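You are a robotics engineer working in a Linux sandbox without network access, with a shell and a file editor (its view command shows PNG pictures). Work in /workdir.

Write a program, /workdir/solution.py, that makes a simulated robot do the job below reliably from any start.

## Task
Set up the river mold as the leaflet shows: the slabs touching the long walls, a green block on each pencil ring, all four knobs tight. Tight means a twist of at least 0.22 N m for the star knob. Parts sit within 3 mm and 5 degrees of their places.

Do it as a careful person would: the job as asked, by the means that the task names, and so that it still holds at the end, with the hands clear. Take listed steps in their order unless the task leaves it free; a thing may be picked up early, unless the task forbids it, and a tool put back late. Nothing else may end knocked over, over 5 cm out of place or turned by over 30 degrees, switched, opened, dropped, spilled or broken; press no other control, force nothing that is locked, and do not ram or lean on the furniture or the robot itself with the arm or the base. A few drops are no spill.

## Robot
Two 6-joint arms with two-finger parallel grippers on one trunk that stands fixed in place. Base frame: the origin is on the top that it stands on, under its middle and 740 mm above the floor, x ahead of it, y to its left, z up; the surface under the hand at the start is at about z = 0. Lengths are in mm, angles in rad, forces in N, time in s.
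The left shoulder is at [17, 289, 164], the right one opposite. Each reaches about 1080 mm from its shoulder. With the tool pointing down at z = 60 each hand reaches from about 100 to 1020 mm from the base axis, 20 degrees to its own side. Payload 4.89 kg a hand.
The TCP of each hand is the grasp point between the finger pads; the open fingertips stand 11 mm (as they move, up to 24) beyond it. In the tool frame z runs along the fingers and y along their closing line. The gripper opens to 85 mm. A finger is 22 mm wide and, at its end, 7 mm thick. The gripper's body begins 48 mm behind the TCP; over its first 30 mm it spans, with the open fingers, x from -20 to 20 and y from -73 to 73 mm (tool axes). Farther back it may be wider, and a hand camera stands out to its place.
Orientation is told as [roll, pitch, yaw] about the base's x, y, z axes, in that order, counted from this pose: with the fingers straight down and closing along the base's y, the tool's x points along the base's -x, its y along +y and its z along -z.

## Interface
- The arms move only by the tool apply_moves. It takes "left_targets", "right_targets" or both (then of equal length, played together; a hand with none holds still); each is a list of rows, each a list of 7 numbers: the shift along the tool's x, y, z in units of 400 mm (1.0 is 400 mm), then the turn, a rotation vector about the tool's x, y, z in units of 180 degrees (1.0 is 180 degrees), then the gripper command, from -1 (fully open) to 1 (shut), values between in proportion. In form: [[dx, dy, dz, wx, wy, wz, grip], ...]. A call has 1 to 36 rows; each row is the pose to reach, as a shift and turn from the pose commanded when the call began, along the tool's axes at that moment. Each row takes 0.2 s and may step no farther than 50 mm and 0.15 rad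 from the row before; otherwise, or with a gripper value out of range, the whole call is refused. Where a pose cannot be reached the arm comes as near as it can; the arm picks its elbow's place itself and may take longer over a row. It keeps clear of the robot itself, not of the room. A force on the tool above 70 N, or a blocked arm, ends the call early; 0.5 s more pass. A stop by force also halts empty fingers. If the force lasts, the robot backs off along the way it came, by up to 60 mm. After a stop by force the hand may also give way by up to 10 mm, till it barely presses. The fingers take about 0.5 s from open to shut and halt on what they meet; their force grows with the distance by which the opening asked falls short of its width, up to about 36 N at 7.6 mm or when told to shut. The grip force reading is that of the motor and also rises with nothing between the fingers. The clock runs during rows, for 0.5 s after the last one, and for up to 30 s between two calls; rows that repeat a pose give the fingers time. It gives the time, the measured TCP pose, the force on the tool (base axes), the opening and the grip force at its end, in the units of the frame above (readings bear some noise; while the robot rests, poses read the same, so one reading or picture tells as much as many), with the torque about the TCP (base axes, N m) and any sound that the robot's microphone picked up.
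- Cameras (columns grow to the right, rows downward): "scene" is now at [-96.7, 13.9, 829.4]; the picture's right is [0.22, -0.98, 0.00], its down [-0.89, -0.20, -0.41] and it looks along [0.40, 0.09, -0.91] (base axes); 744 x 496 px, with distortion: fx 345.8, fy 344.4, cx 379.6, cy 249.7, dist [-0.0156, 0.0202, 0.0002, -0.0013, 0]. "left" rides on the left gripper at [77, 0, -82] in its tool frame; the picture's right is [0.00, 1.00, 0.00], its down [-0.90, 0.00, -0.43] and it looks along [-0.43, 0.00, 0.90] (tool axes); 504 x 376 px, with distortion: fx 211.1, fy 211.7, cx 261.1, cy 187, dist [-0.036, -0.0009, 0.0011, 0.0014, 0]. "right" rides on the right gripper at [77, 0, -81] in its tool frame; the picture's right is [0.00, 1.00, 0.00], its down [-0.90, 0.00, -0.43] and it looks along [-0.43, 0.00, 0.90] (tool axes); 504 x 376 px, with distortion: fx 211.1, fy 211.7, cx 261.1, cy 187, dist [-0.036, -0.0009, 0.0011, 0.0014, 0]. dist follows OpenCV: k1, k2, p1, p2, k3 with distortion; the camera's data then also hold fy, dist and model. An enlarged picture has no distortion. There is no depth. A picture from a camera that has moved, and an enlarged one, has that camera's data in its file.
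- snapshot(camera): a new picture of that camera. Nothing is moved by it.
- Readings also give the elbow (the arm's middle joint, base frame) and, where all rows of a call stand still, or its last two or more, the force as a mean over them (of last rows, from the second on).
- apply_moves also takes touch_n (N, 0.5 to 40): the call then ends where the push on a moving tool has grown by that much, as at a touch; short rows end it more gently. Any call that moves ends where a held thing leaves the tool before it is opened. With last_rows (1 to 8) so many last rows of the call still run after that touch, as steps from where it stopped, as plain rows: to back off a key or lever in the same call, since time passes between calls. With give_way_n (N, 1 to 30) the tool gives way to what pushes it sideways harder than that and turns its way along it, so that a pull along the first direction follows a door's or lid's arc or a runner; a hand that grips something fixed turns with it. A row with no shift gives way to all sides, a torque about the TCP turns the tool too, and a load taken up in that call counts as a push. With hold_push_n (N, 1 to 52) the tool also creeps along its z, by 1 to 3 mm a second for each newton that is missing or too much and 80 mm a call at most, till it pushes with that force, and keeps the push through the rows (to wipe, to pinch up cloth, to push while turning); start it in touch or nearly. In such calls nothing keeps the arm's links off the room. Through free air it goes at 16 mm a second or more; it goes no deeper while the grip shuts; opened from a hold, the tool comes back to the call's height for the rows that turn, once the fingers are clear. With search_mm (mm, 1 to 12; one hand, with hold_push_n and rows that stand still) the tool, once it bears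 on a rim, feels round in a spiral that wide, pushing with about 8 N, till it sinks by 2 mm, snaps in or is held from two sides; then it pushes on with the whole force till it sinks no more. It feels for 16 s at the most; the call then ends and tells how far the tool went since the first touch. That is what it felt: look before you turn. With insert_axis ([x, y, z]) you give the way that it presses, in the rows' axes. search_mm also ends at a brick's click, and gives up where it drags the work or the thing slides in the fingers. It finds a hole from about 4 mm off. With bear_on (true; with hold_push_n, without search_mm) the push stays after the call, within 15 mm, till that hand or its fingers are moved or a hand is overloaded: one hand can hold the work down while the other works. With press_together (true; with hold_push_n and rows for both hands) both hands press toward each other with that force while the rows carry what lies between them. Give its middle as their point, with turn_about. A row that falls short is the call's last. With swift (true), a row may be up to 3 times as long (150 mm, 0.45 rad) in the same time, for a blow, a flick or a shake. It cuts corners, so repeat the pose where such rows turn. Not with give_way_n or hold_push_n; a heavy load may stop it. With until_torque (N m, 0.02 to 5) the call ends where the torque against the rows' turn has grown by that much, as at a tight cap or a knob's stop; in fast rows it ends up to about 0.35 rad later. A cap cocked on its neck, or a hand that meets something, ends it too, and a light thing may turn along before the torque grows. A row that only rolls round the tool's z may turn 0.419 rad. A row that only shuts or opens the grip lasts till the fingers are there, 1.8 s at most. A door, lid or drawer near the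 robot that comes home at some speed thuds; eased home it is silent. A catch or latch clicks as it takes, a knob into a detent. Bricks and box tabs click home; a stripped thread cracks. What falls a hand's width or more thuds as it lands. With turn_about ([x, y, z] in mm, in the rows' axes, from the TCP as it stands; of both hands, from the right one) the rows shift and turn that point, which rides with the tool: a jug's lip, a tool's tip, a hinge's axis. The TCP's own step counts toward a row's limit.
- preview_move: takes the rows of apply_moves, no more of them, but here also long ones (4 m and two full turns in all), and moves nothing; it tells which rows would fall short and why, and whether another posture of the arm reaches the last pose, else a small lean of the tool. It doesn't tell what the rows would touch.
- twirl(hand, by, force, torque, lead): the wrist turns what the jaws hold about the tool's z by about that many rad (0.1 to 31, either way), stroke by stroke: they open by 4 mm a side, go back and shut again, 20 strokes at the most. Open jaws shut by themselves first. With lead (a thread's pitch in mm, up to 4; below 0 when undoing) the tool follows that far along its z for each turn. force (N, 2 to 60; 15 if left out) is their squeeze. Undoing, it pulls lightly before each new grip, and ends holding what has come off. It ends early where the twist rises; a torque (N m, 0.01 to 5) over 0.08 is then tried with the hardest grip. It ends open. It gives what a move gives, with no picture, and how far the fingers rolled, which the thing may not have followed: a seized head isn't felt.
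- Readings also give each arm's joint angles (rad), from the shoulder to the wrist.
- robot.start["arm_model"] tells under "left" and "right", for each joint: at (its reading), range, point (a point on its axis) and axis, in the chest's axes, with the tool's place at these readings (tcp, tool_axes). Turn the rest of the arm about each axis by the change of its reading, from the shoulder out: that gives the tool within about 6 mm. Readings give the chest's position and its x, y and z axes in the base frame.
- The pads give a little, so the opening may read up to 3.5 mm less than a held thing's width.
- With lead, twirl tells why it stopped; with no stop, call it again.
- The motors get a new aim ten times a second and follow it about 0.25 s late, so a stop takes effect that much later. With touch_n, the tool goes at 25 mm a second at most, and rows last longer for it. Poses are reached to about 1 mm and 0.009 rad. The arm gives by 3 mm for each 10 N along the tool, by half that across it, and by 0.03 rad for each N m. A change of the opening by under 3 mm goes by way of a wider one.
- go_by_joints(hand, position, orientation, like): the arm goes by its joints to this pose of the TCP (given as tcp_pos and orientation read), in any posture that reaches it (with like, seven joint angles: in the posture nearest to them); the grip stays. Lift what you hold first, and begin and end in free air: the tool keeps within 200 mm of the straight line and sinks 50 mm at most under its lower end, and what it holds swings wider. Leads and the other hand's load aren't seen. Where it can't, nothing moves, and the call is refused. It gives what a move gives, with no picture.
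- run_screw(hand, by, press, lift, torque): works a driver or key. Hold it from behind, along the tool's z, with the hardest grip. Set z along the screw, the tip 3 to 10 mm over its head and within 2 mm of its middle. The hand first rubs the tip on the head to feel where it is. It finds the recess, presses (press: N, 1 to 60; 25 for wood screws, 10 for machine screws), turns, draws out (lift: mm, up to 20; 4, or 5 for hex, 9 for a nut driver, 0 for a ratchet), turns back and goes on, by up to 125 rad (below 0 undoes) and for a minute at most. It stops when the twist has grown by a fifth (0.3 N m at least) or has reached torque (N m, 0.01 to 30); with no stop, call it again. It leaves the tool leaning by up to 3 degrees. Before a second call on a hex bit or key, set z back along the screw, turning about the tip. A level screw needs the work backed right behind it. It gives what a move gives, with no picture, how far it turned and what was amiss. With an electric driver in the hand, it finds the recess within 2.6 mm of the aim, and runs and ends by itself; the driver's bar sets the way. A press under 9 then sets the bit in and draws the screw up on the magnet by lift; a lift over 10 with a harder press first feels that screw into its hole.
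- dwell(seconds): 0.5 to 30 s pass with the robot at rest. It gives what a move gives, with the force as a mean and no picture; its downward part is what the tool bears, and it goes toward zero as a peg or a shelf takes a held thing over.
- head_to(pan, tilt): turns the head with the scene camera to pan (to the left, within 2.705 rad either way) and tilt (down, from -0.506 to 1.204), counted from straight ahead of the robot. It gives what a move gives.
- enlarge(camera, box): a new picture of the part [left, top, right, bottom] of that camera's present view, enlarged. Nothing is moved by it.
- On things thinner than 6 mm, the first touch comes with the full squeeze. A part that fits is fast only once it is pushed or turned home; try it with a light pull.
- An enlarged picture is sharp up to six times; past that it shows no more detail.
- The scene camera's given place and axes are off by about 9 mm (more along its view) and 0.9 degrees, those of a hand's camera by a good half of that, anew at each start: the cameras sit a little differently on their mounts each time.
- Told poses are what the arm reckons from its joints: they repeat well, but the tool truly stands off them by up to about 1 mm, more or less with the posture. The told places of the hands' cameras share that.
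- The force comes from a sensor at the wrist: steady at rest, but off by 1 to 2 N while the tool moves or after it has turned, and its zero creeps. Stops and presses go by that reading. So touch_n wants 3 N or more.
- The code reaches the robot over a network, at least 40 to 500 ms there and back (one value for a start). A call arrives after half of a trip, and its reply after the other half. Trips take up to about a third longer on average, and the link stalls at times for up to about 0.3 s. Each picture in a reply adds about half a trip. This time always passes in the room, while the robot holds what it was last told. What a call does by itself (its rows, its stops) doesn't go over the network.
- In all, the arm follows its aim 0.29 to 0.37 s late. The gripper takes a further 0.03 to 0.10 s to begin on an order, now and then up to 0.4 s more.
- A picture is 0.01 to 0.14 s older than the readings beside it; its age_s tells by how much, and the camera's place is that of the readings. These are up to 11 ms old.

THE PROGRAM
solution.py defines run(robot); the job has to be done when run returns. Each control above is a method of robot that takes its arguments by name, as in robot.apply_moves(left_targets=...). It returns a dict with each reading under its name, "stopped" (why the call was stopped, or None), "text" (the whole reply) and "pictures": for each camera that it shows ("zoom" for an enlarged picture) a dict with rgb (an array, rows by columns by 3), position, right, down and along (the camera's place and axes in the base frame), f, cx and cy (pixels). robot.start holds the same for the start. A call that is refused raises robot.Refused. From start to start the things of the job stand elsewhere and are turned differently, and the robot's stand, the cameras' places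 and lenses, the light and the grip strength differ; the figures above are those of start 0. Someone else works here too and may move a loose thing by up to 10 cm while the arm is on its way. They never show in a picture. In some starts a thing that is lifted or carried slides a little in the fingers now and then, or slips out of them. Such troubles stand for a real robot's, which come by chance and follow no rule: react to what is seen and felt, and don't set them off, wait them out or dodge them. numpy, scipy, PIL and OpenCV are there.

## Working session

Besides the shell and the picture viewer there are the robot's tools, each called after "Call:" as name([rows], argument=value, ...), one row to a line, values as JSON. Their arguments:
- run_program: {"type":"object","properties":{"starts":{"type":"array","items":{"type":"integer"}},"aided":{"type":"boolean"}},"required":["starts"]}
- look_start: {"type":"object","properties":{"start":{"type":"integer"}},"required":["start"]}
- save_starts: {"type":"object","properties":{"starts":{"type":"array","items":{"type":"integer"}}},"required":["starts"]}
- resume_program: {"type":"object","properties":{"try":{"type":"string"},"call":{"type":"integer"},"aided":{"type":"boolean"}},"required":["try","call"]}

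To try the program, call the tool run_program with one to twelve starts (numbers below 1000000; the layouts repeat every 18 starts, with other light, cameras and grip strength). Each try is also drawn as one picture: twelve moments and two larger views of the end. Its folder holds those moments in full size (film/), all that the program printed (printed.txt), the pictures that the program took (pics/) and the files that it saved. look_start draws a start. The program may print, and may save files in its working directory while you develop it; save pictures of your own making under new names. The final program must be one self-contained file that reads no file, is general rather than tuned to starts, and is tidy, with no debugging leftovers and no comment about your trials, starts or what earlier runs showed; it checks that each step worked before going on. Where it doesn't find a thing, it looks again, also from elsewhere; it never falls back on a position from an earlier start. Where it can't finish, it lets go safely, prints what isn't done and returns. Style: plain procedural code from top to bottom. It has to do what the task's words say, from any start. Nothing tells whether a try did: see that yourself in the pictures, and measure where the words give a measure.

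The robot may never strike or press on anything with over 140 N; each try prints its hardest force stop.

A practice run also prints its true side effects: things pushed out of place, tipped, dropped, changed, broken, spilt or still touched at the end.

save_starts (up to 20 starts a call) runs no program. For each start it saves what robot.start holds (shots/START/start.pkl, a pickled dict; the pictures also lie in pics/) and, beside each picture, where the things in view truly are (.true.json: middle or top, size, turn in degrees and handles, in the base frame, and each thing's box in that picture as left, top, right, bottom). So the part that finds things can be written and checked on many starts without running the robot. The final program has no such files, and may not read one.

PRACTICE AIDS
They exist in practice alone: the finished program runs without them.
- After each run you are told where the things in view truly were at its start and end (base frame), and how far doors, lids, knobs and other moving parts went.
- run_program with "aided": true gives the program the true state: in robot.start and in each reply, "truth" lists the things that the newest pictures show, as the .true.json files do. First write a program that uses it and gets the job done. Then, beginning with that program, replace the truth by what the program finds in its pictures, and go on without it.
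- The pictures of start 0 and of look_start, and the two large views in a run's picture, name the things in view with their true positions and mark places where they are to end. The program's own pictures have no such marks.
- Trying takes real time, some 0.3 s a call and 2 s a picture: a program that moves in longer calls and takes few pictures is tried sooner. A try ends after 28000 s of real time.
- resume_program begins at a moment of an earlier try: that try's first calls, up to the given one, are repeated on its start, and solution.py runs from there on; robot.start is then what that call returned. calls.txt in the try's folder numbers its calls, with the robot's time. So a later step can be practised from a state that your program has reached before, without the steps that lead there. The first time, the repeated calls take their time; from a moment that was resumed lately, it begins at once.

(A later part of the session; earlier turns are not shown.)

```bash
                near=min(c,key=lambda q:norm(q.frame[:2,3]-p.frame[:2,3]))
                print('MOVED',p.kind.name,pp(near.frame),pp(p.frame),DEV.tag,job.reply['clock']); near.frame=p.frame
def run(robot):
    begin(robot); DEV.truth=robot.start['truth']; absorb()
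    get_bearings(); absorb()
    print('bench',job.bench.ravel(),'leaflet',pp(job.leaflet))
    for h in HANDS: print(h,'fix',pp(job.fix[h]),'plate',pp(job.plate_for[h]),job.bias[h])
    DEV.tag='survey'; look('scene'); absorb()
    park('left'); look('left'); absorb(); look('right'); absorb()
    travel('right',np.array([280,-100,250,0,0,0.])); look('right'); absorb(); look('scene'); absorb()
    print(len(job.loose))
    for name in COUNTS:
      for n,part in enumerate([p for p in job.loose if p.kind.name==name][:2]):
        kind=part.kind; hand='left' if name in('long wall','slab') else 'right'
        try:
            park(OTHER[hand]); gap=kind.width+10
            def choose():
                z=kind.height-kind.bite+finger_reach(kind.width)
                ys=[0] if kind.length>50 else np.arange(7)*LOBE
                G=np.array([pose_of(part.frame@shift(yaw=y-(np.pi/2 if name=='knob' else 0))@shift(kind.grip_x,kind.grip_y,z,yaw=f)) for y in ys for f in (0,np.pi)])
                c=clearance(hand,G,gap,obstacles(part)); k=np.argmax(np.minimum(c,10)-abs(G[:,5]))
                if c[k]<2: raise Trouble('no grasp %s'%c.max())
                return G[k]
            g=choose()
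            DEV.tag='hover '+name
            travel(hand,pose_of(frame(g)@(shift(-35,0,130) if kind.length>200 else shift(0,0,90))),85); look(hand); absorb(); g=choose()
            DEV.tag='pre '+name
            travel(hand,raised(g,kind.bite+12),gap); look(hand); absorb(); g=choose()
            straight(hand,raised(g,kind.bite+12))
            ok=straight(hand,g,step=5,touch_n=8); set_gap(hand,0)
            print(name,pp(part.frame),ok,'width',opening(hand),job.reply[hand+'_wrist_force'],job.reply[hand+'_gripper_force'])
            job.loose.remove(part) if False else None
            job.loose=[p for p in job.loose if p is not part]; part.held=inv(frame(job.aim[hand]))@part.frame; job.load[hand]=part
            DEV.tag='shut '+name; look(hand)
            straight(hand,raised(g,60))
            s=1-2*n
            T={'long wall':shift(0,85*s,100,yaw=np.pi*n),'short wall':shift(136*s,0,70,yaw=np.pi/2),'slab':shift(0,22*s,105,yaw=np.pi*n),'bar':shift(70*s,0,102,yaw=np.pi/2),'block':shift(70*s,53,80),'knob':shift(70*s,85,103)}[name]
            T=job.plate@T; goal=pose_of(T@inv(part.held))
            if hand=='right': goal[5]=0
            travel(hand,goal)
            DEV.tag='held '+name; look(hand)
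            now=frame(job.aim[hand])@part.held; c=transform(now,[(0,0,kind.height/2)])[0]
            print('   held: expected',c,pp(now)[5],[(t['centre'],t['yaw'],t['tilt']) for t in DEV.truth if NAMES.get(t['name'])==name and t['centre'][2]>40],opening(hand))
            DEV.tag='heldzoom '+name; look(hand,at=transform(frame(job.aim[hand]),[(0 if kind.length<50 else -70,0,-10)])[0],zoom=3.5)
            travel(hand,raised(g,60)); straight(hand,raised(g,8)); straight(hand,raised(g,-3),step=3,touch_n=5)
            print('   down at',job.aim[hand][2]-g[2],job.reply[hand+'_wrist_force'])
            set_gap(hand,gap); job.load[hand]=None; job.loose.append(part); straight(hand,raised(g,60))
        except Trouble as e:
            print('TROUBLE',name,pp(part.frame),e,opening(hand))
            if job.load[hand]:
                job.load[hand]=None; job.loose.append(part); set_gap(hand,85); straight(hand,raised(job.aim[hand],60),rest=3); DEV.tag='lost '+name; look(hand); print([t for t in DEV.truth if NAMES.get(t['name'])==name]); absorb()
E
cat src/a_base.py src/b_motion.py src/c_vision.py src/e_begin.py tools/collect.py tools/dev.py > solution.py
cat > tmp/t1.py <<'E'
import sys,pickle,time; sys.path.insert(0,'.'); sys.path.insert(0,'tools')
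from solution import *
from montage import montage
class Fake:
    def __init__(s,d): s.start=d
    def snapshot(s,camera): return s.start
ims=[]
for s in range(18):
    d=pickle.load(open(f'shots/{s}/start.pkl','rb')); begin(Fake(d)); t=time.time()
    shot=look('scene'); find_bench(shot); find_plate(shot); find_leaflet(shot)
    print(s,job.bench.ravel(),pp(job.plate),pp(job.leaflet),round(time.time()-t,1), arm_links('right',job.aim['right'][None])[0][4][0]-d['right_elbow'])
    if s in(0,5,12):
      for shot in (shot,look('right')):
        im=np.uint8(np.clip(shot.rgb,0,255)); im[~shot.seen]=im[~shot.seen]//2+np.uint8([90,0,0])
        cv2.polylines(im,[np.int32(project(shot,transform(job.leaflet@shift(pitch=SHEET_PITCH),at_height(SHEET,0))))],True,(0,255,0)); ims.append(im)
montage('tmp/m1.png',ims[::2]+ims[1::2],3,0.8)
E
python3 tmp/t1.py
```

```text
0 [ -50. -528.  770.  666.] [373.37  81.75   0.     0.     0.    91.41] [563.37  72.     0.     0.     0.     2.29] 2.6 [[ 0.38 -0.07  0.51]]
1 [ -52. -506.  750.  686.] [368.22  86.1    0.     0.     0.    89.03] [552.22  78.     0.     0.     0.    -2.29] 2.5 [[-0.12 -0.1  -0.28]]
2 [ -70. -502.  740.  704.] [356.    94.23   0.     0.     0.    88.66] [504.   106.     0.     0.     0.    -3.44] 2.6 [[-0.47 -0.09  0.05]]
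3 [ -56. -502.  736.  688.] [360.88  95.13   0.     0.     0.    90.23] [538.88 110.     0.     0.     0.    -1.15] 2.5 [[-0.14  0.42 -0.35]]
4 [ -42. -506.  764.  698.] [381.28  94.92   0.     0.     0.    90.43] [538.28  94.     0.     0.     0.    -4.58] 2.6 [[-0.34 -0.44 -0.66]]
5 [ -30. -584.  762.  706.] [384.99 108.16   0.     0.     0.    89.99] [562.99 144.     0.     0.     0.     1.15] 2.6 [[-0.01  0.52  0.31]]
6 [ -54. -498.  744.  700.] [367.53  97.49   0.     0.     0.    90.56] [554.53 158.     0.     0.     0.     1.15] 2.4 [[ 0.17 -0.14  0.4 ]]
7 [ -50. -516.  760.  700.] [376.47  99.23   0.     0.     0.    90.46] [566.47 152.     0.     0.     0.     2.29] 2.5 [[-0.32 -0.19 -0.26]]
8 [ -56. -524.  756.  674.] [369.83  81.06   0.     0.     0.    90.85] [517.83 116.     0.     0.     0.     0.  ] 2.6 [[-0.18  0.09  0.6 ]]
9 [ -50. -492.  726.  682.] [359.46  94.36   0.     0.     0.    90.03] [525.46 140.     0.     0.     0.     0.  ] 2.5 [[ 0.1  -0.25  0.51]]
10 [ -40. -502.  764.  696.] [378.86  94.54   0.     0.     0.    89.58] [550.86 178.     0.     0.     0.    -5.73] 2.6 [[-0.03  0.39 -0.3 ]]
11 [ -62. -498.  740.  704.] [363.3  102.26   0.     0.     0.    90.49] [535.3  130.     0.     0.     0.    -1.15] 2.5 [[0.52 0.13 0.01]]
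12 [ -42. -488.  726.  678.] [363.23  96.48   0.     0.     0.    90.29] [544.23 208.     0.     0.     0.     0.  ] 2.5 [[ 0.36 -0.25 -0.14]]
13 [ -46. -496.  752.  702.] [374.17  98.08   0.     0.     0.    89.22] [531.17  64.     0.     0.     0.    -1.15] 2.6 [[ 0.54  0.23 -0.31]]
14 [ -70. -542.  718.  654.] [349.62  52.94   0.     0.     0.    90.21] [506.62 130.     0.     0.     0.    -1.15] 2.4 [[ 0.23 -0.76  0.16]]
15 [ -46. -530.  768.  694.] [381.14  80.04   0.     0.     0.    90.14] [565.14  58.     0.     0.     0.    -2.29] 2.4 [[ 0.58 -0.35  0.29]]
16 [ -46. -496.  754.  698.] [372.53  97.35   0.     0.     0.    89.16] [559.53  88.     0.     0.     0.    -1.15] 2.6 [[0.11 0.19 0.47]]
17 [ -62. -504.  712.  660.] [346.52  82.46   0.     0.     0.    90.4 ] [524.52 144.     0.     0.     0.     3.44] 2.6 [[-0.09 -0.66  0.15]]
```

View /workdir/tmp/m1.png

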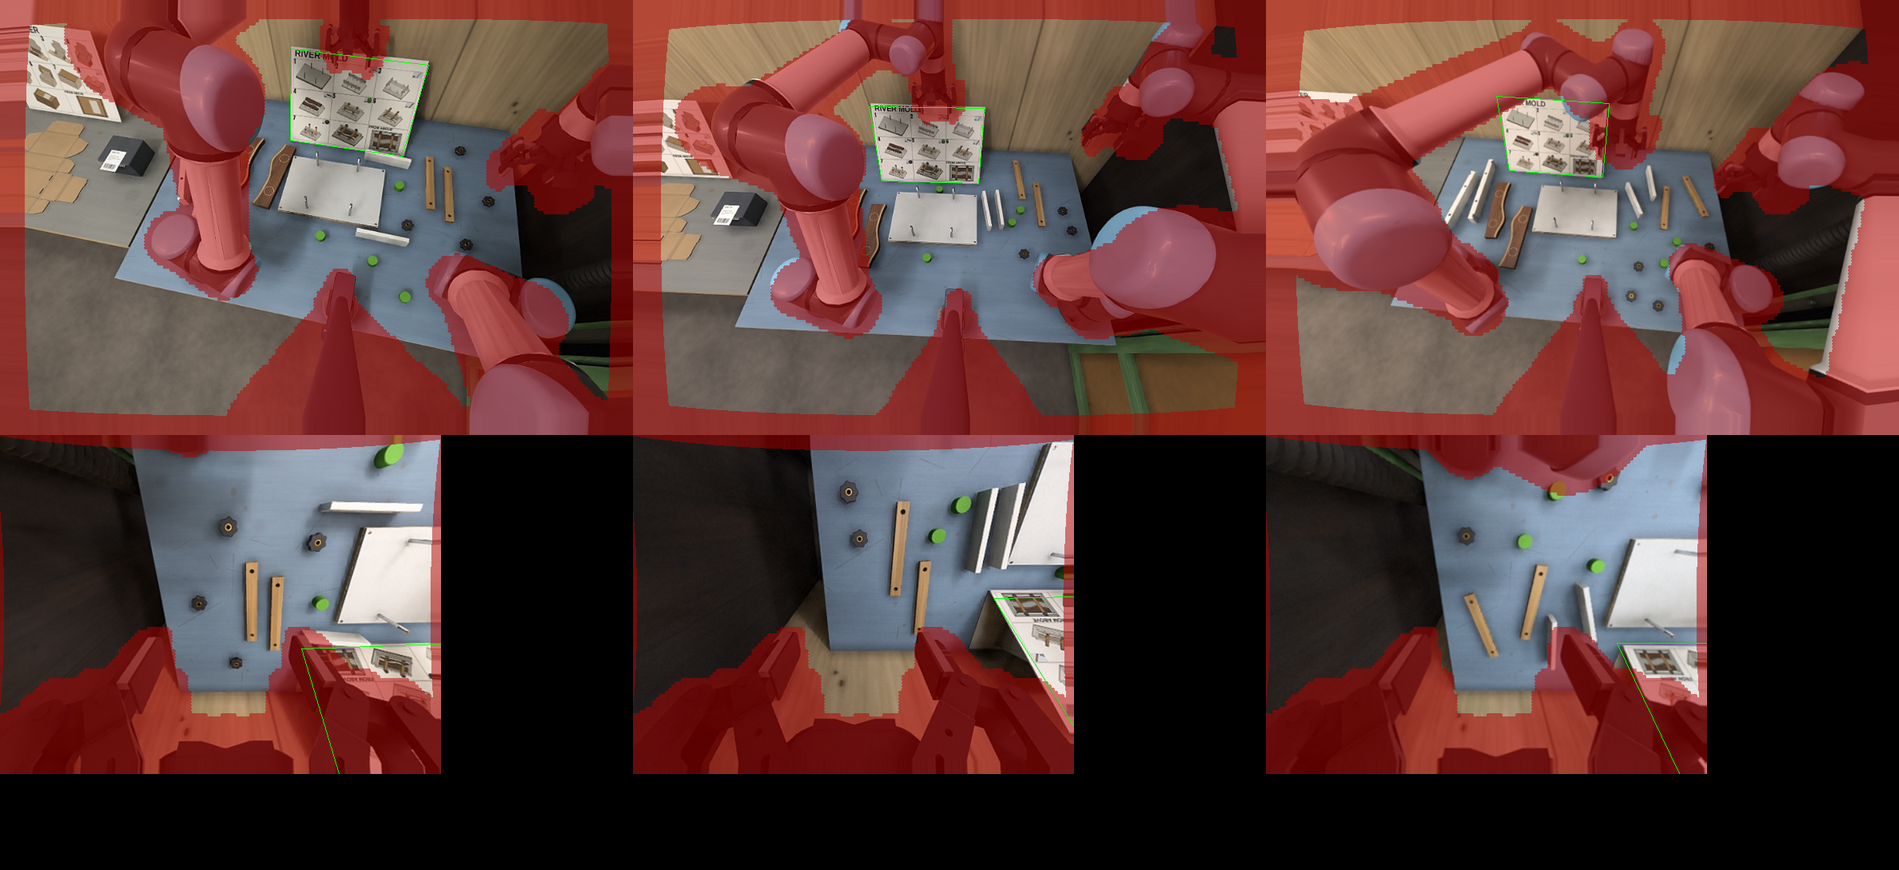

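```bash
cd /workdir && ls -la . src tools tmp runs && cat src/a_base.py src/b_motion.py
```

```text
.:
total 80
drwxr-xr-x  9 agent agent  4096 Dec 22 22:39 .
drwxr-xr-x 22 root  root   4096 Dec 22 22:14 ..
drwxr-xr-x  2 agent agent  4096 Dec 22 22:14 pics
drwxr-xr-x  7 agent agent  4096 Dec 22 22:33 runs
drwxr-xr-x 20 agent agent  4096 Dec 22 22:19 shots
-rw-r--r--  1 agent agent 39264 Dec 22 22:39 solution.py
drwxr-xr-x  2 agent agent  4096 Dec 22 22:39 src
drwxr-xr-x  3 agent agent  4096 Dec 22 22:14 start0
drwxr-xr-x  2 agent agent  4096 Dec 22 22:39 tmp
drwxr-xr-x  2 agent agent  4096 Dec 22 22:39 tools

runs:
total 28
drwxr-xr-x 7 agent agent 4096 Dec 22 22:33 .
drwxr-xr-x 9 agent agent 4096 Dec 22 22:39 ..
drwxr-xr-x 4 agent agent 4096 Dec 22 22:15 001_start0
drwxr-xr-x 4 agent agent 4096 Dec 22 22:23 003_start0
drwxr-xr-x 4 agent agent 4096 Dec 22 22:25 004_start0
drwxr-xr-x 4 agent agent 4096 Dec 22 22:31 005_start0
drwxr-xr-x 4 agent agent 4096 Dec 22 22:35 006_start7

src:
total 48
drwxr-xr-x 2 agent agent  4096 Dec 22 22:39 .
drwxr-xr-x 9 agent agent  4096 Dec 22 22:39 ..
-rw-r--r-- 1 agent agent  6024 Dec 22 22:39 a_base.py
-rw-r--r-- 1 agent agent 11507 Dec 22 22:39 b_motion.py
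-rw-r--r-- 1 agent agent 14255 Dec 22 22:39 c_vision.py
-rw-r--r-- 1 agent agent  1034 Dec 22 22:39 e_begin.py

tmp:
total 5176
drwxr-xr-x 2 agent agent    4096 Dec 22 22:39 .
drwxr-xr-x 9 agent agent    4096 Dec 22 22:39 ..
-rw-r--r-- 1 agent agent     474 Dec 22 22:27 a1.py
-rw-r--r-- 1 agent agent    3062 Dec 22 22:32 cal.py
-rw-r--r-- 1 agent agent    1249 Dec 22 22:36 col.py
-rw-r--r-- 1 agent agent 1475108 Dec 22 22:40 m1.png
-rw-r--r-- 1 agent agent 3779622 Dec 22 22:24 m2.png
-rw-r--r-- 1 agent agent    2006 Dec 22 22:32 meas.py
-rw-r--r-- 1 agent agent    1638 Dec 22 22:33 meas2.py
-rw-r--r-- 1 agent agent     913 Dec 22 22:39 t1.py
-rw-r--r-- 1 agent agent    2208 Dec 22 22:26 tri.py
-rw-r--r-- 1 agent agent     806 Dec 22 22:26 tri2.py

tools:
total 32
drwxr-xr-x 2 agent agent 4096 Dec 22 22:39 .
drwxr-xr-x 9 agent agent 4096 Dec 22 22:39 ..
-rw-r--r-- 1 agent agent 4664 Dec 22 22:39 collect.py
-rw-r--r-- 1 agent agent 1780 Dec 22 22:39 dev.py
-rw-r--r-- 1 agent agent  742 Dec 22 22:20 montage.py
-rw-r--r-- 1 agent agent  680 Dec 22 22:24 ortho0.py
-rw-r--r-- 1 agent agent 2125 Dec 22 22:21 xlib.py
"""Sets up the river mold: long walls, short walls, slabs, blocks, clamp bars and star knobs.

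Lengths are in mm and angles in rad. A pose is (x, y, z, roll, pitch, yaw). A hand's frame has
z up along the wrist, y along the closing line and the camera towards -x. A part's frame has its
origin in the middle of its underside and x along its length.
"""
from types import SimpleNamespace

import cv2
import numpy as np
from numpy.linalg import inv, norm
from scipy import ndimage
from scipy.interpolate import CubicSpline
from scipy.optimize import least_squares
from scipy.spatial.transform import Rotation

job = SimpleNamespace()  # all that is known about the robot and the bench; filled by begin()


class Trouble(Exception):
    """A step did not work."""


# ---------------------------------------------------------------- geometry

def frame(pose):
    pose = np.asarray(pose, float)
    matrix = np.zeros(pose.shape[:-1] + (4, 4))
    matrix[..., :3, :3] = Rotation.from_euler("xyz", pose[..., 3:]).as_matrix()
    matrix[..., :3, 3] = pose[..., :3]
    matrix[..., 3, 3] = 1
    return matrix


def pose_of(matrix):
    return np.r_[matrix[:3, 3], Rotation.from_matrix(matrix[:3, :3]).as_euler("xyz")]


def shift(x=0.0, y=0.0, z=0.0, roll=0.0, pitch=0.0, yaw=0.0):
    return frame([x, y, z, roll, pitch, yaw])


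def raised(pose, by):
    return pose + np.array([0, 0, by, 0, 0, 0])


def transform(matrix, points):
    return np.asarray(points, float) @ np.swapaxes(matrix[..., :3, :3], -1, -2) + matrix[..., None, :3, 3]


def wrap(angle, period=2 * np.pi):
    return (angle + period / 2) % period - period / 2


def at_height(points, z):
    return np.c_[points, np.full(len(points), float(z))]


def grid(*axes):
    return np.stack(np.meshgrid(*axes, indexing="ij"), -1).reshape(-1, len(axes)).astype(float)


def rectangle(length, width):
    return np.array([(-1, -1), (1, -1), (1, 1), (-1, 1)]) * (length / 2, width / 2)


def circle(radius, centre=(0, 0), corners=56):
    angles = np.arange(corners) * 2 * np.pi / corners
    return np.c_[radius * np.cos(angles), radius * np.sin(angles)] + centre


def along_outline(outline, count):
    """Evenly spaced points of an anticlockwise outline, and its outward normals there."""
    sides = np.roll(outline, -1, 0) - outline
    lengths = norm(sides, axis=1)
    ends = np.cumsum(lengths)
    way = (np.arange(count) + 0.5) * ends[-1] / count
    k = np.searchsorted(ends, way)
    ahead = sides[k] / lengths[k, None]
    return outline[k] + ahead * (way - ends[k] + lengths[k])[:, None], ahead[:, ::-1] * (1, -1)


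# ---------------------------------------------------------------- the kit

PLATE_TOP, STUD_TOP, WALL_TOP = 18.0, 93.5, 62.0
STUDS = grid([-70, 70], [-85, 85])
GROOVE_X = 136.0
RINGS = [(-70, 9.5), (70, 9.5)]
LIVE_EDGE = CubicSpline(np.linspace(-128, 128, 21), [
    -13.0, -14.0, -17.2, -21.7, -26.7, -30.4, -31.7, -30.5, -27.3, -23.0, -19.0,
    -16.3, -15.3, -15.3, -15.9, -16.7, -17.7, -19.1, -21.3, -24.3, -27.2])
LOBE = 2 * np.pi / 7
LIGHT, WARM, GREEN = (1, 0, 0), (1, 0, -1), (-0.3, 1, -0.7)  # colour mixes in which edges show


def edge(outline, z, count, mix, look="falls", foot=None):
    """An edge to find in pictures. Outwards the colour mix 'falls', 'rises' or 'changes', or the
    edge is a 'line'. With foot, the edge moves down to that height where the side shows."""
    points, normals = along_outline(outline, count)
    return SimpleNamespace(points=at_height(points, z), normals=at_height(normals, 0),
                           mix=np.float32(mix), look=look, foot=foot)


def make_kit():
    """The shapes. period is the turn after which one looks the same; it is gripped at grip_x,
    across its width, with the fingertips bite below its top."""
    def kind(name, outline, height, colour, period, edges, width=0, grip_x=0, grip_y=0, bite=0):
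        return name, SimpleNamespace(name=name, outline=outline, height=height, colour=colour,
                                     period=period, edges=edges, length=np.ptp(outline[:, 0]),
                                     width=width, grip_x=grip_x, grip_y=grip_y, bite=bite)

    groove = np.array([(-6.5, -10), (-6.5, -5), (6.5, -5), (6.5, -10)])
    wall = np.vstack([(-150, -10), groove - (GROOVE_X, 0), groove + (GROOVE_X, 0), rectangle(300, 20)[1:]])
    xs = np.linspace(-129, 129, 65)
    slab = np.vstack([np.c_[xs, LIVE_EDGE(xs)], (129, 31.5), (-129, 31.5)])
    star = circle(17.1 + 1.9 * np.cos(np.arange(42) * np.pi / 3), corners=42)
    plate, short, bar = rectangle(327.2, 217.3), rectangle(159, 12), rectangle(208, 26)
    return dict([
        kind("plate", plate, PLATE_TOP, "white", np.pi, [edge(plate, PLATE_TOP, 200, LIGHT)]),
        kind("long wall", wall, 44, "white", 2 * np.pi,
             [edge(wall, 43, 220, LIGHT)]
             + [edge(circle(4.5, (x, 0)), 43, 24, LIGHT, "rises") for x in (-70, 70)],
             width=20, bite=20),
        kind("short wall", short, 44, "white", np.pi, [edge(short, 43, 228, LIGHT)], width=12, bite=18),
        kind("slab", slab, 20, "wood", 2 * np.pi,
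             [edge(slab, 20, 200, WARM, foot=0)]
             + [edge(circle(16.8, ring), 20, 48, (0, 0, 1), "line") for ring in RINGS],
             width=47, grip_x=28, grip_y=8, bite=12),
        kind("bar", bar, 14, "wood", np.pi,
             [edge(bar, 13, 200, WARM, foot=1)]
             + [edge(circle(4.5, (x, 0)), 13, 24, LIGHT, "changes") for x in (-85, 85)],
             width=26, bite=10),
        kind("block", circle(15), 24, "green", 0, [edge(circle(15), 23, 60, GREEN, foot=1)],
             width=30, bite=16),
        kind("knob", star, 19, "black", LOBE,
             [edge(star, 18, 84, LIGHT, "changes"), edge(circle(6.2), 19, 48, WARM)],
             width=36, grip_y=0.9, bite=13)])


KIT = make_kit()
COUNTS = {"long wall": 2, "short wall": 2, "slab": 2, "block": 4, "bar": 2, "knob": 4}  # leaflet's order
SHEET = rectangle(297, 420) + (148.5, 0)  # the leaflet, from the middle of its foot
SHEET_PITCH = -1.10


# ---------------------------------------------------------------- the robot's shape and free space

HANDS = ("left", "right")
OTHER = {"left": "right", "right": "left"}
PARK = {"left": np.array([400.0, 480, 300, 0, 0, 0]), "right": np.array([480.0, -320, 300, 0, 0, 0])}
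MAST = [((0, 0, 0), (0, 0, 40), 55), ((-90, 0, 88), (52, 0, 88), 34), ((0, 0, 100), (-150, 0, 830), 30),
        ((-110, -40, 850), (-110, 40, 850), 60)]  # capsules: two ends and a radius


def finger_reach(gap):
    """How far the fingertips stand beyond the TCP at this opening."""
    return np.sqrt(57.15 ** 2 - (gap / 2 - 5.5) ** 2) - 33.2


def gripper_points(gap):
    """Points all over the fingers, the gripper's body and the camera, in the hand's frame."""
    tip, half = -finger_reach(gap), gap / 2
    one_side = [(-11, 11, half, half + 7, tip, tip + 6, 6),
                (-11, 11, half, half + 13, tip + 6, tip + 41, 8),
                (-14, 14, half, half + 31, tip + 44, tip + 56, 9),
                (-19, 19, half / 2, half + 14, tip + 44, 50, 10),
                (-10, 10, half + 20, 50 + 0.55 * half, 42, 60, 11),
                (-10, 10, 40, 63 + 0.25 * half, 60, 96, 12)]
    middle = [(-16, 16, -30, 30, 50, 78, 11), (-36, 56, -38, 38, 85, 125, 20), (-104, -62, -15, 15, 78, 120, 11)]

    def points(boxes):
        return np.vstack([grid(*[np.linspace(box[k], box[k + 1], int(np.ceil((box[k + 1] - box[k]) / box[6])) + 1)
                                 for k in (0, 2, 4)]) for box in boxes])

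    return np.vstack([points(one_side), points(one_side) * (1, -1, 1), points(middle)])


def arm_links(hand, poses):
    """The arm's links as capsules from its foot outwards, and whether its joints allow each pose."""
    side, base, hands = (1 if hand == "left" else -1), job.base[hand], frame(poses)
    up = hands[:, :3, 2]
    wrist = hands[:, :3, 3] + 242 * up
    away = norm((wrist - base)[:, :2], axis=1)
    heading = np.arctan2(*(wrist - base).T[1::-1]) + side * np.arcsin(134 / np.maximum(away, 134))
    ahead = np.c_[np.cos(heading), np.sin(heading), 0 * heading]
    inward = side * np.cross(ahead, (0, 0, 1))
    link = side * np.cross(up, inward)
    bent = norm(link, axis=1)
    link /= np.maximum(bent, 1e-6)[:, None]
    knuckle = wrist - 100 * link
    out, high = ((knuckle - base) * ahead).sum(1), knuckle[:, 2] - base[2]
    span = np.hypot(out, high)
    lean = np.arctan2(out, high) - np.arccos(np.clip((425 ** 2 + span ** 2 - 392 ** 2) / (850 * span), -1, 1))
    elbow = base + 425 * (np.sin(lean)[:, None] * ahead + np.outer(np.cos(lean), (0, 0, 1)))
    twist = np.arccos(np.clip((link * hands[:, :3, 0]).sum(1), -1, 1))
    allowed = (away > 170) & (span > 135) & (span < 800) & (twist < 2.95) & (bent > 0.4) & (abs(lean) < 1.5)
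    base = base + 0 * wrist
    return [(base * (1, 1, 0), base, 70), (base, base + 150 * inward, 64),
            (base + 138 * inward, elbow + 138 * inward, 54), (elbow + 150 * inward, elbow, 64),
            (elbow + 7 * inward, knuckle - 127 * inward, 42), (knuckle - 140 * inward, knuckle, 44),
            (knuckle - 15 * link, wrist, 44), (wrist + 15 * up, wrist - 110 * up, 42)], allowed


def spheres(capsules, count):
    centres = np.concatenate([np.linspace(np.atleast_2d(a), np.atleast_2d(b), count, axis=1)
                              for a, b, _ in capsules], axis=1)
    return centres, np.repeat([radius for _, _, radius in capsules], count)


def gap_to_capsules(points, radii, capsules):
    gaps = []
    for a, b, radius in capsules:
        offset, axis = points - np.atleast_2d(a)[:, None], np.atleast_2d(np.subtract(b, a))[:, None]
        part = np.clip((offset * axis).sum(2) / (axis * axis).sum(2), 0, 1)
        gaps.append((norm(offset - part[..., None] * axis, axis=2) - radii).min(1) - radius)
    return np.min(gaps, axis=0)


def gap_to_room(points, radii):
    """Walls stand close behind the bench and to its right, and a door's fittings by its near right corner."""
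    (near, right), (far, _) = job.bench
    x, y = points[..., 0], points[..., 1]
    fittings = np.hypot(np.maximum(x - near - 280, 0), np.maximum(y - right + 15, 0))
    return (np.minimum(np.minimum(far - x, y - right + 125), fittings) - radii).min(1)


def gap_to_leaflet(points, radii):
    x, y, z = np.moveaxis(transform(inv(job.leaflet), points), -1, 0)
    front = x * np.sin(SHEET_PITCH) + z * np.cos(SHEET_PITCH)
    return (np.max([front, -x, abs(y) - 210, z - 268], axis=0) - radii).min(1)


def obstacles(without=None):
    """For each height of things on the bench, a map of the distance to them (1 mm cells)."""
    solids = [(job.plate, KIT["plate"].outline, PLATE_TOP)] + [(job.plate, circle(4, s), STUD_TOP) for s in STUDS]
    solids += [(p.frame, p.kind.outline, p.frame[2, 3] + p.kind.height)
               for p in job.loose + job.placed if p is not without]
    maps = {}
    for place, outline, top in solids:
        cells = transform(place, at_height(outline, 0))[:, :2] - job.bench[0]
        free = maps.setdefault(round(top), np.ones(np.int32(job.bench[1] - job.bench[0])[::-1], np.uint8))
        cv2.fillPoly(free, [np.int32(cells * 16)], 0, shift=4)
    return {top: cv2.distanceTransform(free, cv2.DIST_L2, 5) for top, free in maps.items()}


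def gap_to_things(points, maps):
    column, row = np.moveaxis(np.int32(np.clip(points[..., :2] + 0.5, job.bench[0], job.bench[1] - 1.5)
                                       - job.bench[0]), -1, 0)
    return np.min([np.hypot(distance[row, column], np.maximum(points[..., 2] - top, 0)).min(1)
                   for top, distance in maps.items()], axis=0)


def clearance(hand, poses, gap, maps, load=None):
    """The free room round arm, gripper and load at each pose; 0 or less where it can't be taken."""
    poses = np.atleast_2d(poses)
    links, allowed = arm_links(hand, poses)
    other = frame(job.aim[OTHER[hand]])
    rest = MAST + arm_links(OTHER[hand], job.aim[OTHER[hand]][None])[0]
    rest.append((*transform(other, [(0, 0, 40), (-20, 0, 80)]), 90))
    centres, radii = spheres(links[1:], 7)
    room = np.min([gap_to_capsules(centres, radii, rest) - 8, gap_to_room(centres, radii),
                   gap_to_capsules(centres[:, 28:], radii[28:], links[:3]) - 5,
                   gap_to_leaflet(centres, radii) - 10, (centres[:, 28:, 2] - radii[28:]).min(1) - STUD_TOP], axis=0)
    room[~allowed] = -100
    body = gripper_points(gap)
    if load is not None:
        rim = along_outline(load.kind.outline, 90)[0]
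        body = np.vstack([body] + [transform(load.held, at_height(rim, z)) for z in (0, load.kind.height)])
    k = np.flatnonzero(room > -30)
    if len(k):
        points = transform(frame(poses[k]), body)
        own = [(a[k], b[k], radius) for a, b, radius in links[:5]]
        room[k] = np.min([room[k], gap_to_things(points, maps), gap_to_leaflet(points, 0) - 4,
                          gap_to_room(points, 0), gap_to_capsules(points[:, ::5], 0, rest + own) - 12,
                          np.where(points[..., 2].min(1) < 1.5, 0, 100)], axis=0)
    return room


# ---------------------------------------------------------------- moving

TOOL = shift(pitch=np.pi)  # the tool's axes in the hand's frame


def measured(hand):
    return np.r_[job.reply[hand + "_tcp_pos"] - job.bias[hand], job.reply[hand + "_orientation"]]


def opening(hand):
    return job.reply[hand + "_grip_width"]


def resync(hand):
    """Takes the measured pose as the commanded one, as the robot does after a stop."""
    pose = measured(hand)
    pose[5] = job.aim[hand][5] + wrap(pose[5] - job.aim[hand][5])
    job.aim[hand] = pose


def line(start, goal, step=42.0):
    count = max(norm((goal - start)[:3]) / step, abs(goal - start)[3:].sum() / 0.14, 1)
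    return list(np.linspace(start, goal, int(np.ceil(count)) + 1)[1:])


def rows_for(hand, path):
    steps = inv(frame(job.aim[hand]) @ TOOL) @ frame(path) @ TOOL
    grip = np.clip(1 - (job.gap[hand] - 0.5) / 42.4, -1, 1)
    turns = Rotation.from_matrix(steps[:, :3, :3]).as_rotvec() / np.pi
    return np.c_[steps[:, :3, 3] / 400, turns, np.full(len(path), grip)].tolist()


def play(hand, path, **options):
    """Takes the hand through these poses. Tells whether it got to the last without a stop."""
    while path:
        turned = np.cumsum(abs(np.diff([job.aim[hand]] + path, axis=0))[:, 3:].sum(1))
        count = min(36, int((turned < 3.0).sum()))
        now, path = path[:count], path[count:]
        job.reply = job.robot.apply_moves(**{hand + "_targets": rows_for(hand, now)}, **options)
        job.aim[hand] = now[-1].copy()
        miss = pose_of(inv(frame(now[-1])) @ frame(measured(hand)))
        if job.reply["stopped"] or norm(miss[:3]) > 5 or norm(miss[3:]) > 0.05:
            job.aim[hand] = min(now, key=lambda pose: norm((frame(pose) - frame(measured(hand))) * (99, 99, 99, 1)))
            resync(hand)
            return False
    return True


def straight(hand, goal, step=42.0, rest=0, **options):
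    goal = np.array(goal, float)
    goal[5] = job.aim[hand][5] + wrap(goal[5] - job.aim[hand][5])
    return play(hand, line(job.aim[hand], goal, step) + [goal] * rest, **options)


def set_gap(hand, gap):
    job.gap[hand] = gap
    play(hand, [job.aim[hand]] * 3)


def routes(hand, goal):
    """Ways to the goal as lists of corners: direct and low ones first, then detours."""
    start = job.aim[hand]
    turn = wrap(goal[5] - start[5])
    ends = [np.r_[goal[:5], start[5] + t] for t in (turn, turn - np.copysign(2 * np.pi, turn))]
    top = max(start[2], goal[2])
    for end in ends:
        yield [end]
        for height in top + np.array([0, 30, 70, 130]):
            yield [raised(start, height - start[2]), raised(end, height - end[2]), end]
    chance = np.random.default_rng(0)
    for k in range(150):
        end, height = ends[k % 2], top + chance.uniform(0, 40 + k)
        via = start + (end - start) * chance.choice([0, 0.5, 1], 6)
        via[:3] = *(via[:2] + chance.uniform(0.2, 1) * ((350, 0) - via[:2]) + chance.normal(0, 50, 2)), height
        yield [raised(start, (height - start[2]) * chance.choice([0, 1])), via,
               raised(end, (height - end[2]) * chance.choice([0, 1])), end]


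def travel(hand, goal, gap=None):
    """Moves through free air to the goal, clear of all that is known, and comes to rest there."""
    load, maps = job.load[hand], obstacles()
    wide = load.kind.width if load else max(job.gap[hand], gap or 0)
    ends = clearance(hand, [job.aim[hand], goal], wide, maps, load)
    if ends[1] <= 0:
        raise Trouble(f"no room for the {hand} hand at {np.round(goal[:3])}")
    for corners in routes(hand, goal):
        legs = [(a, b) for a, b in zip([job.aim[hand]] + corners, corners) if norm(b - a) > 1e-6]
        if not legs:
            return
        fine = [pose for a, b in legs for pose in np.linspace(a, b, 3 * len(line(a, b)) + 1)[1:]]
        if not arm_links(hand, np.array(fine))[1][2:].all():
            continue
        if clearance(hand, fine, wide, maps, load).min() < min(10, ends.min() - 0.7):
            continue
        job.gap[hand] = job.gap[hand] if gap is None else gap
        if not play(hand, [pose for a, b in legs for pose in line(a, b) + [b]] + [corners[-1]] * 2):
            raise Trouble(f"the {hand} hand stopped on its way: {job.reply['stopped']}")
        return
    raise Trouble(f"no way for the {hand} hand to {np.round(goal[:3])}")


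def park(hand):
    if norm((job.aim[hand] - PARK[hand])[:3]) > 5:
        travel(hand, PARK[hand])
```

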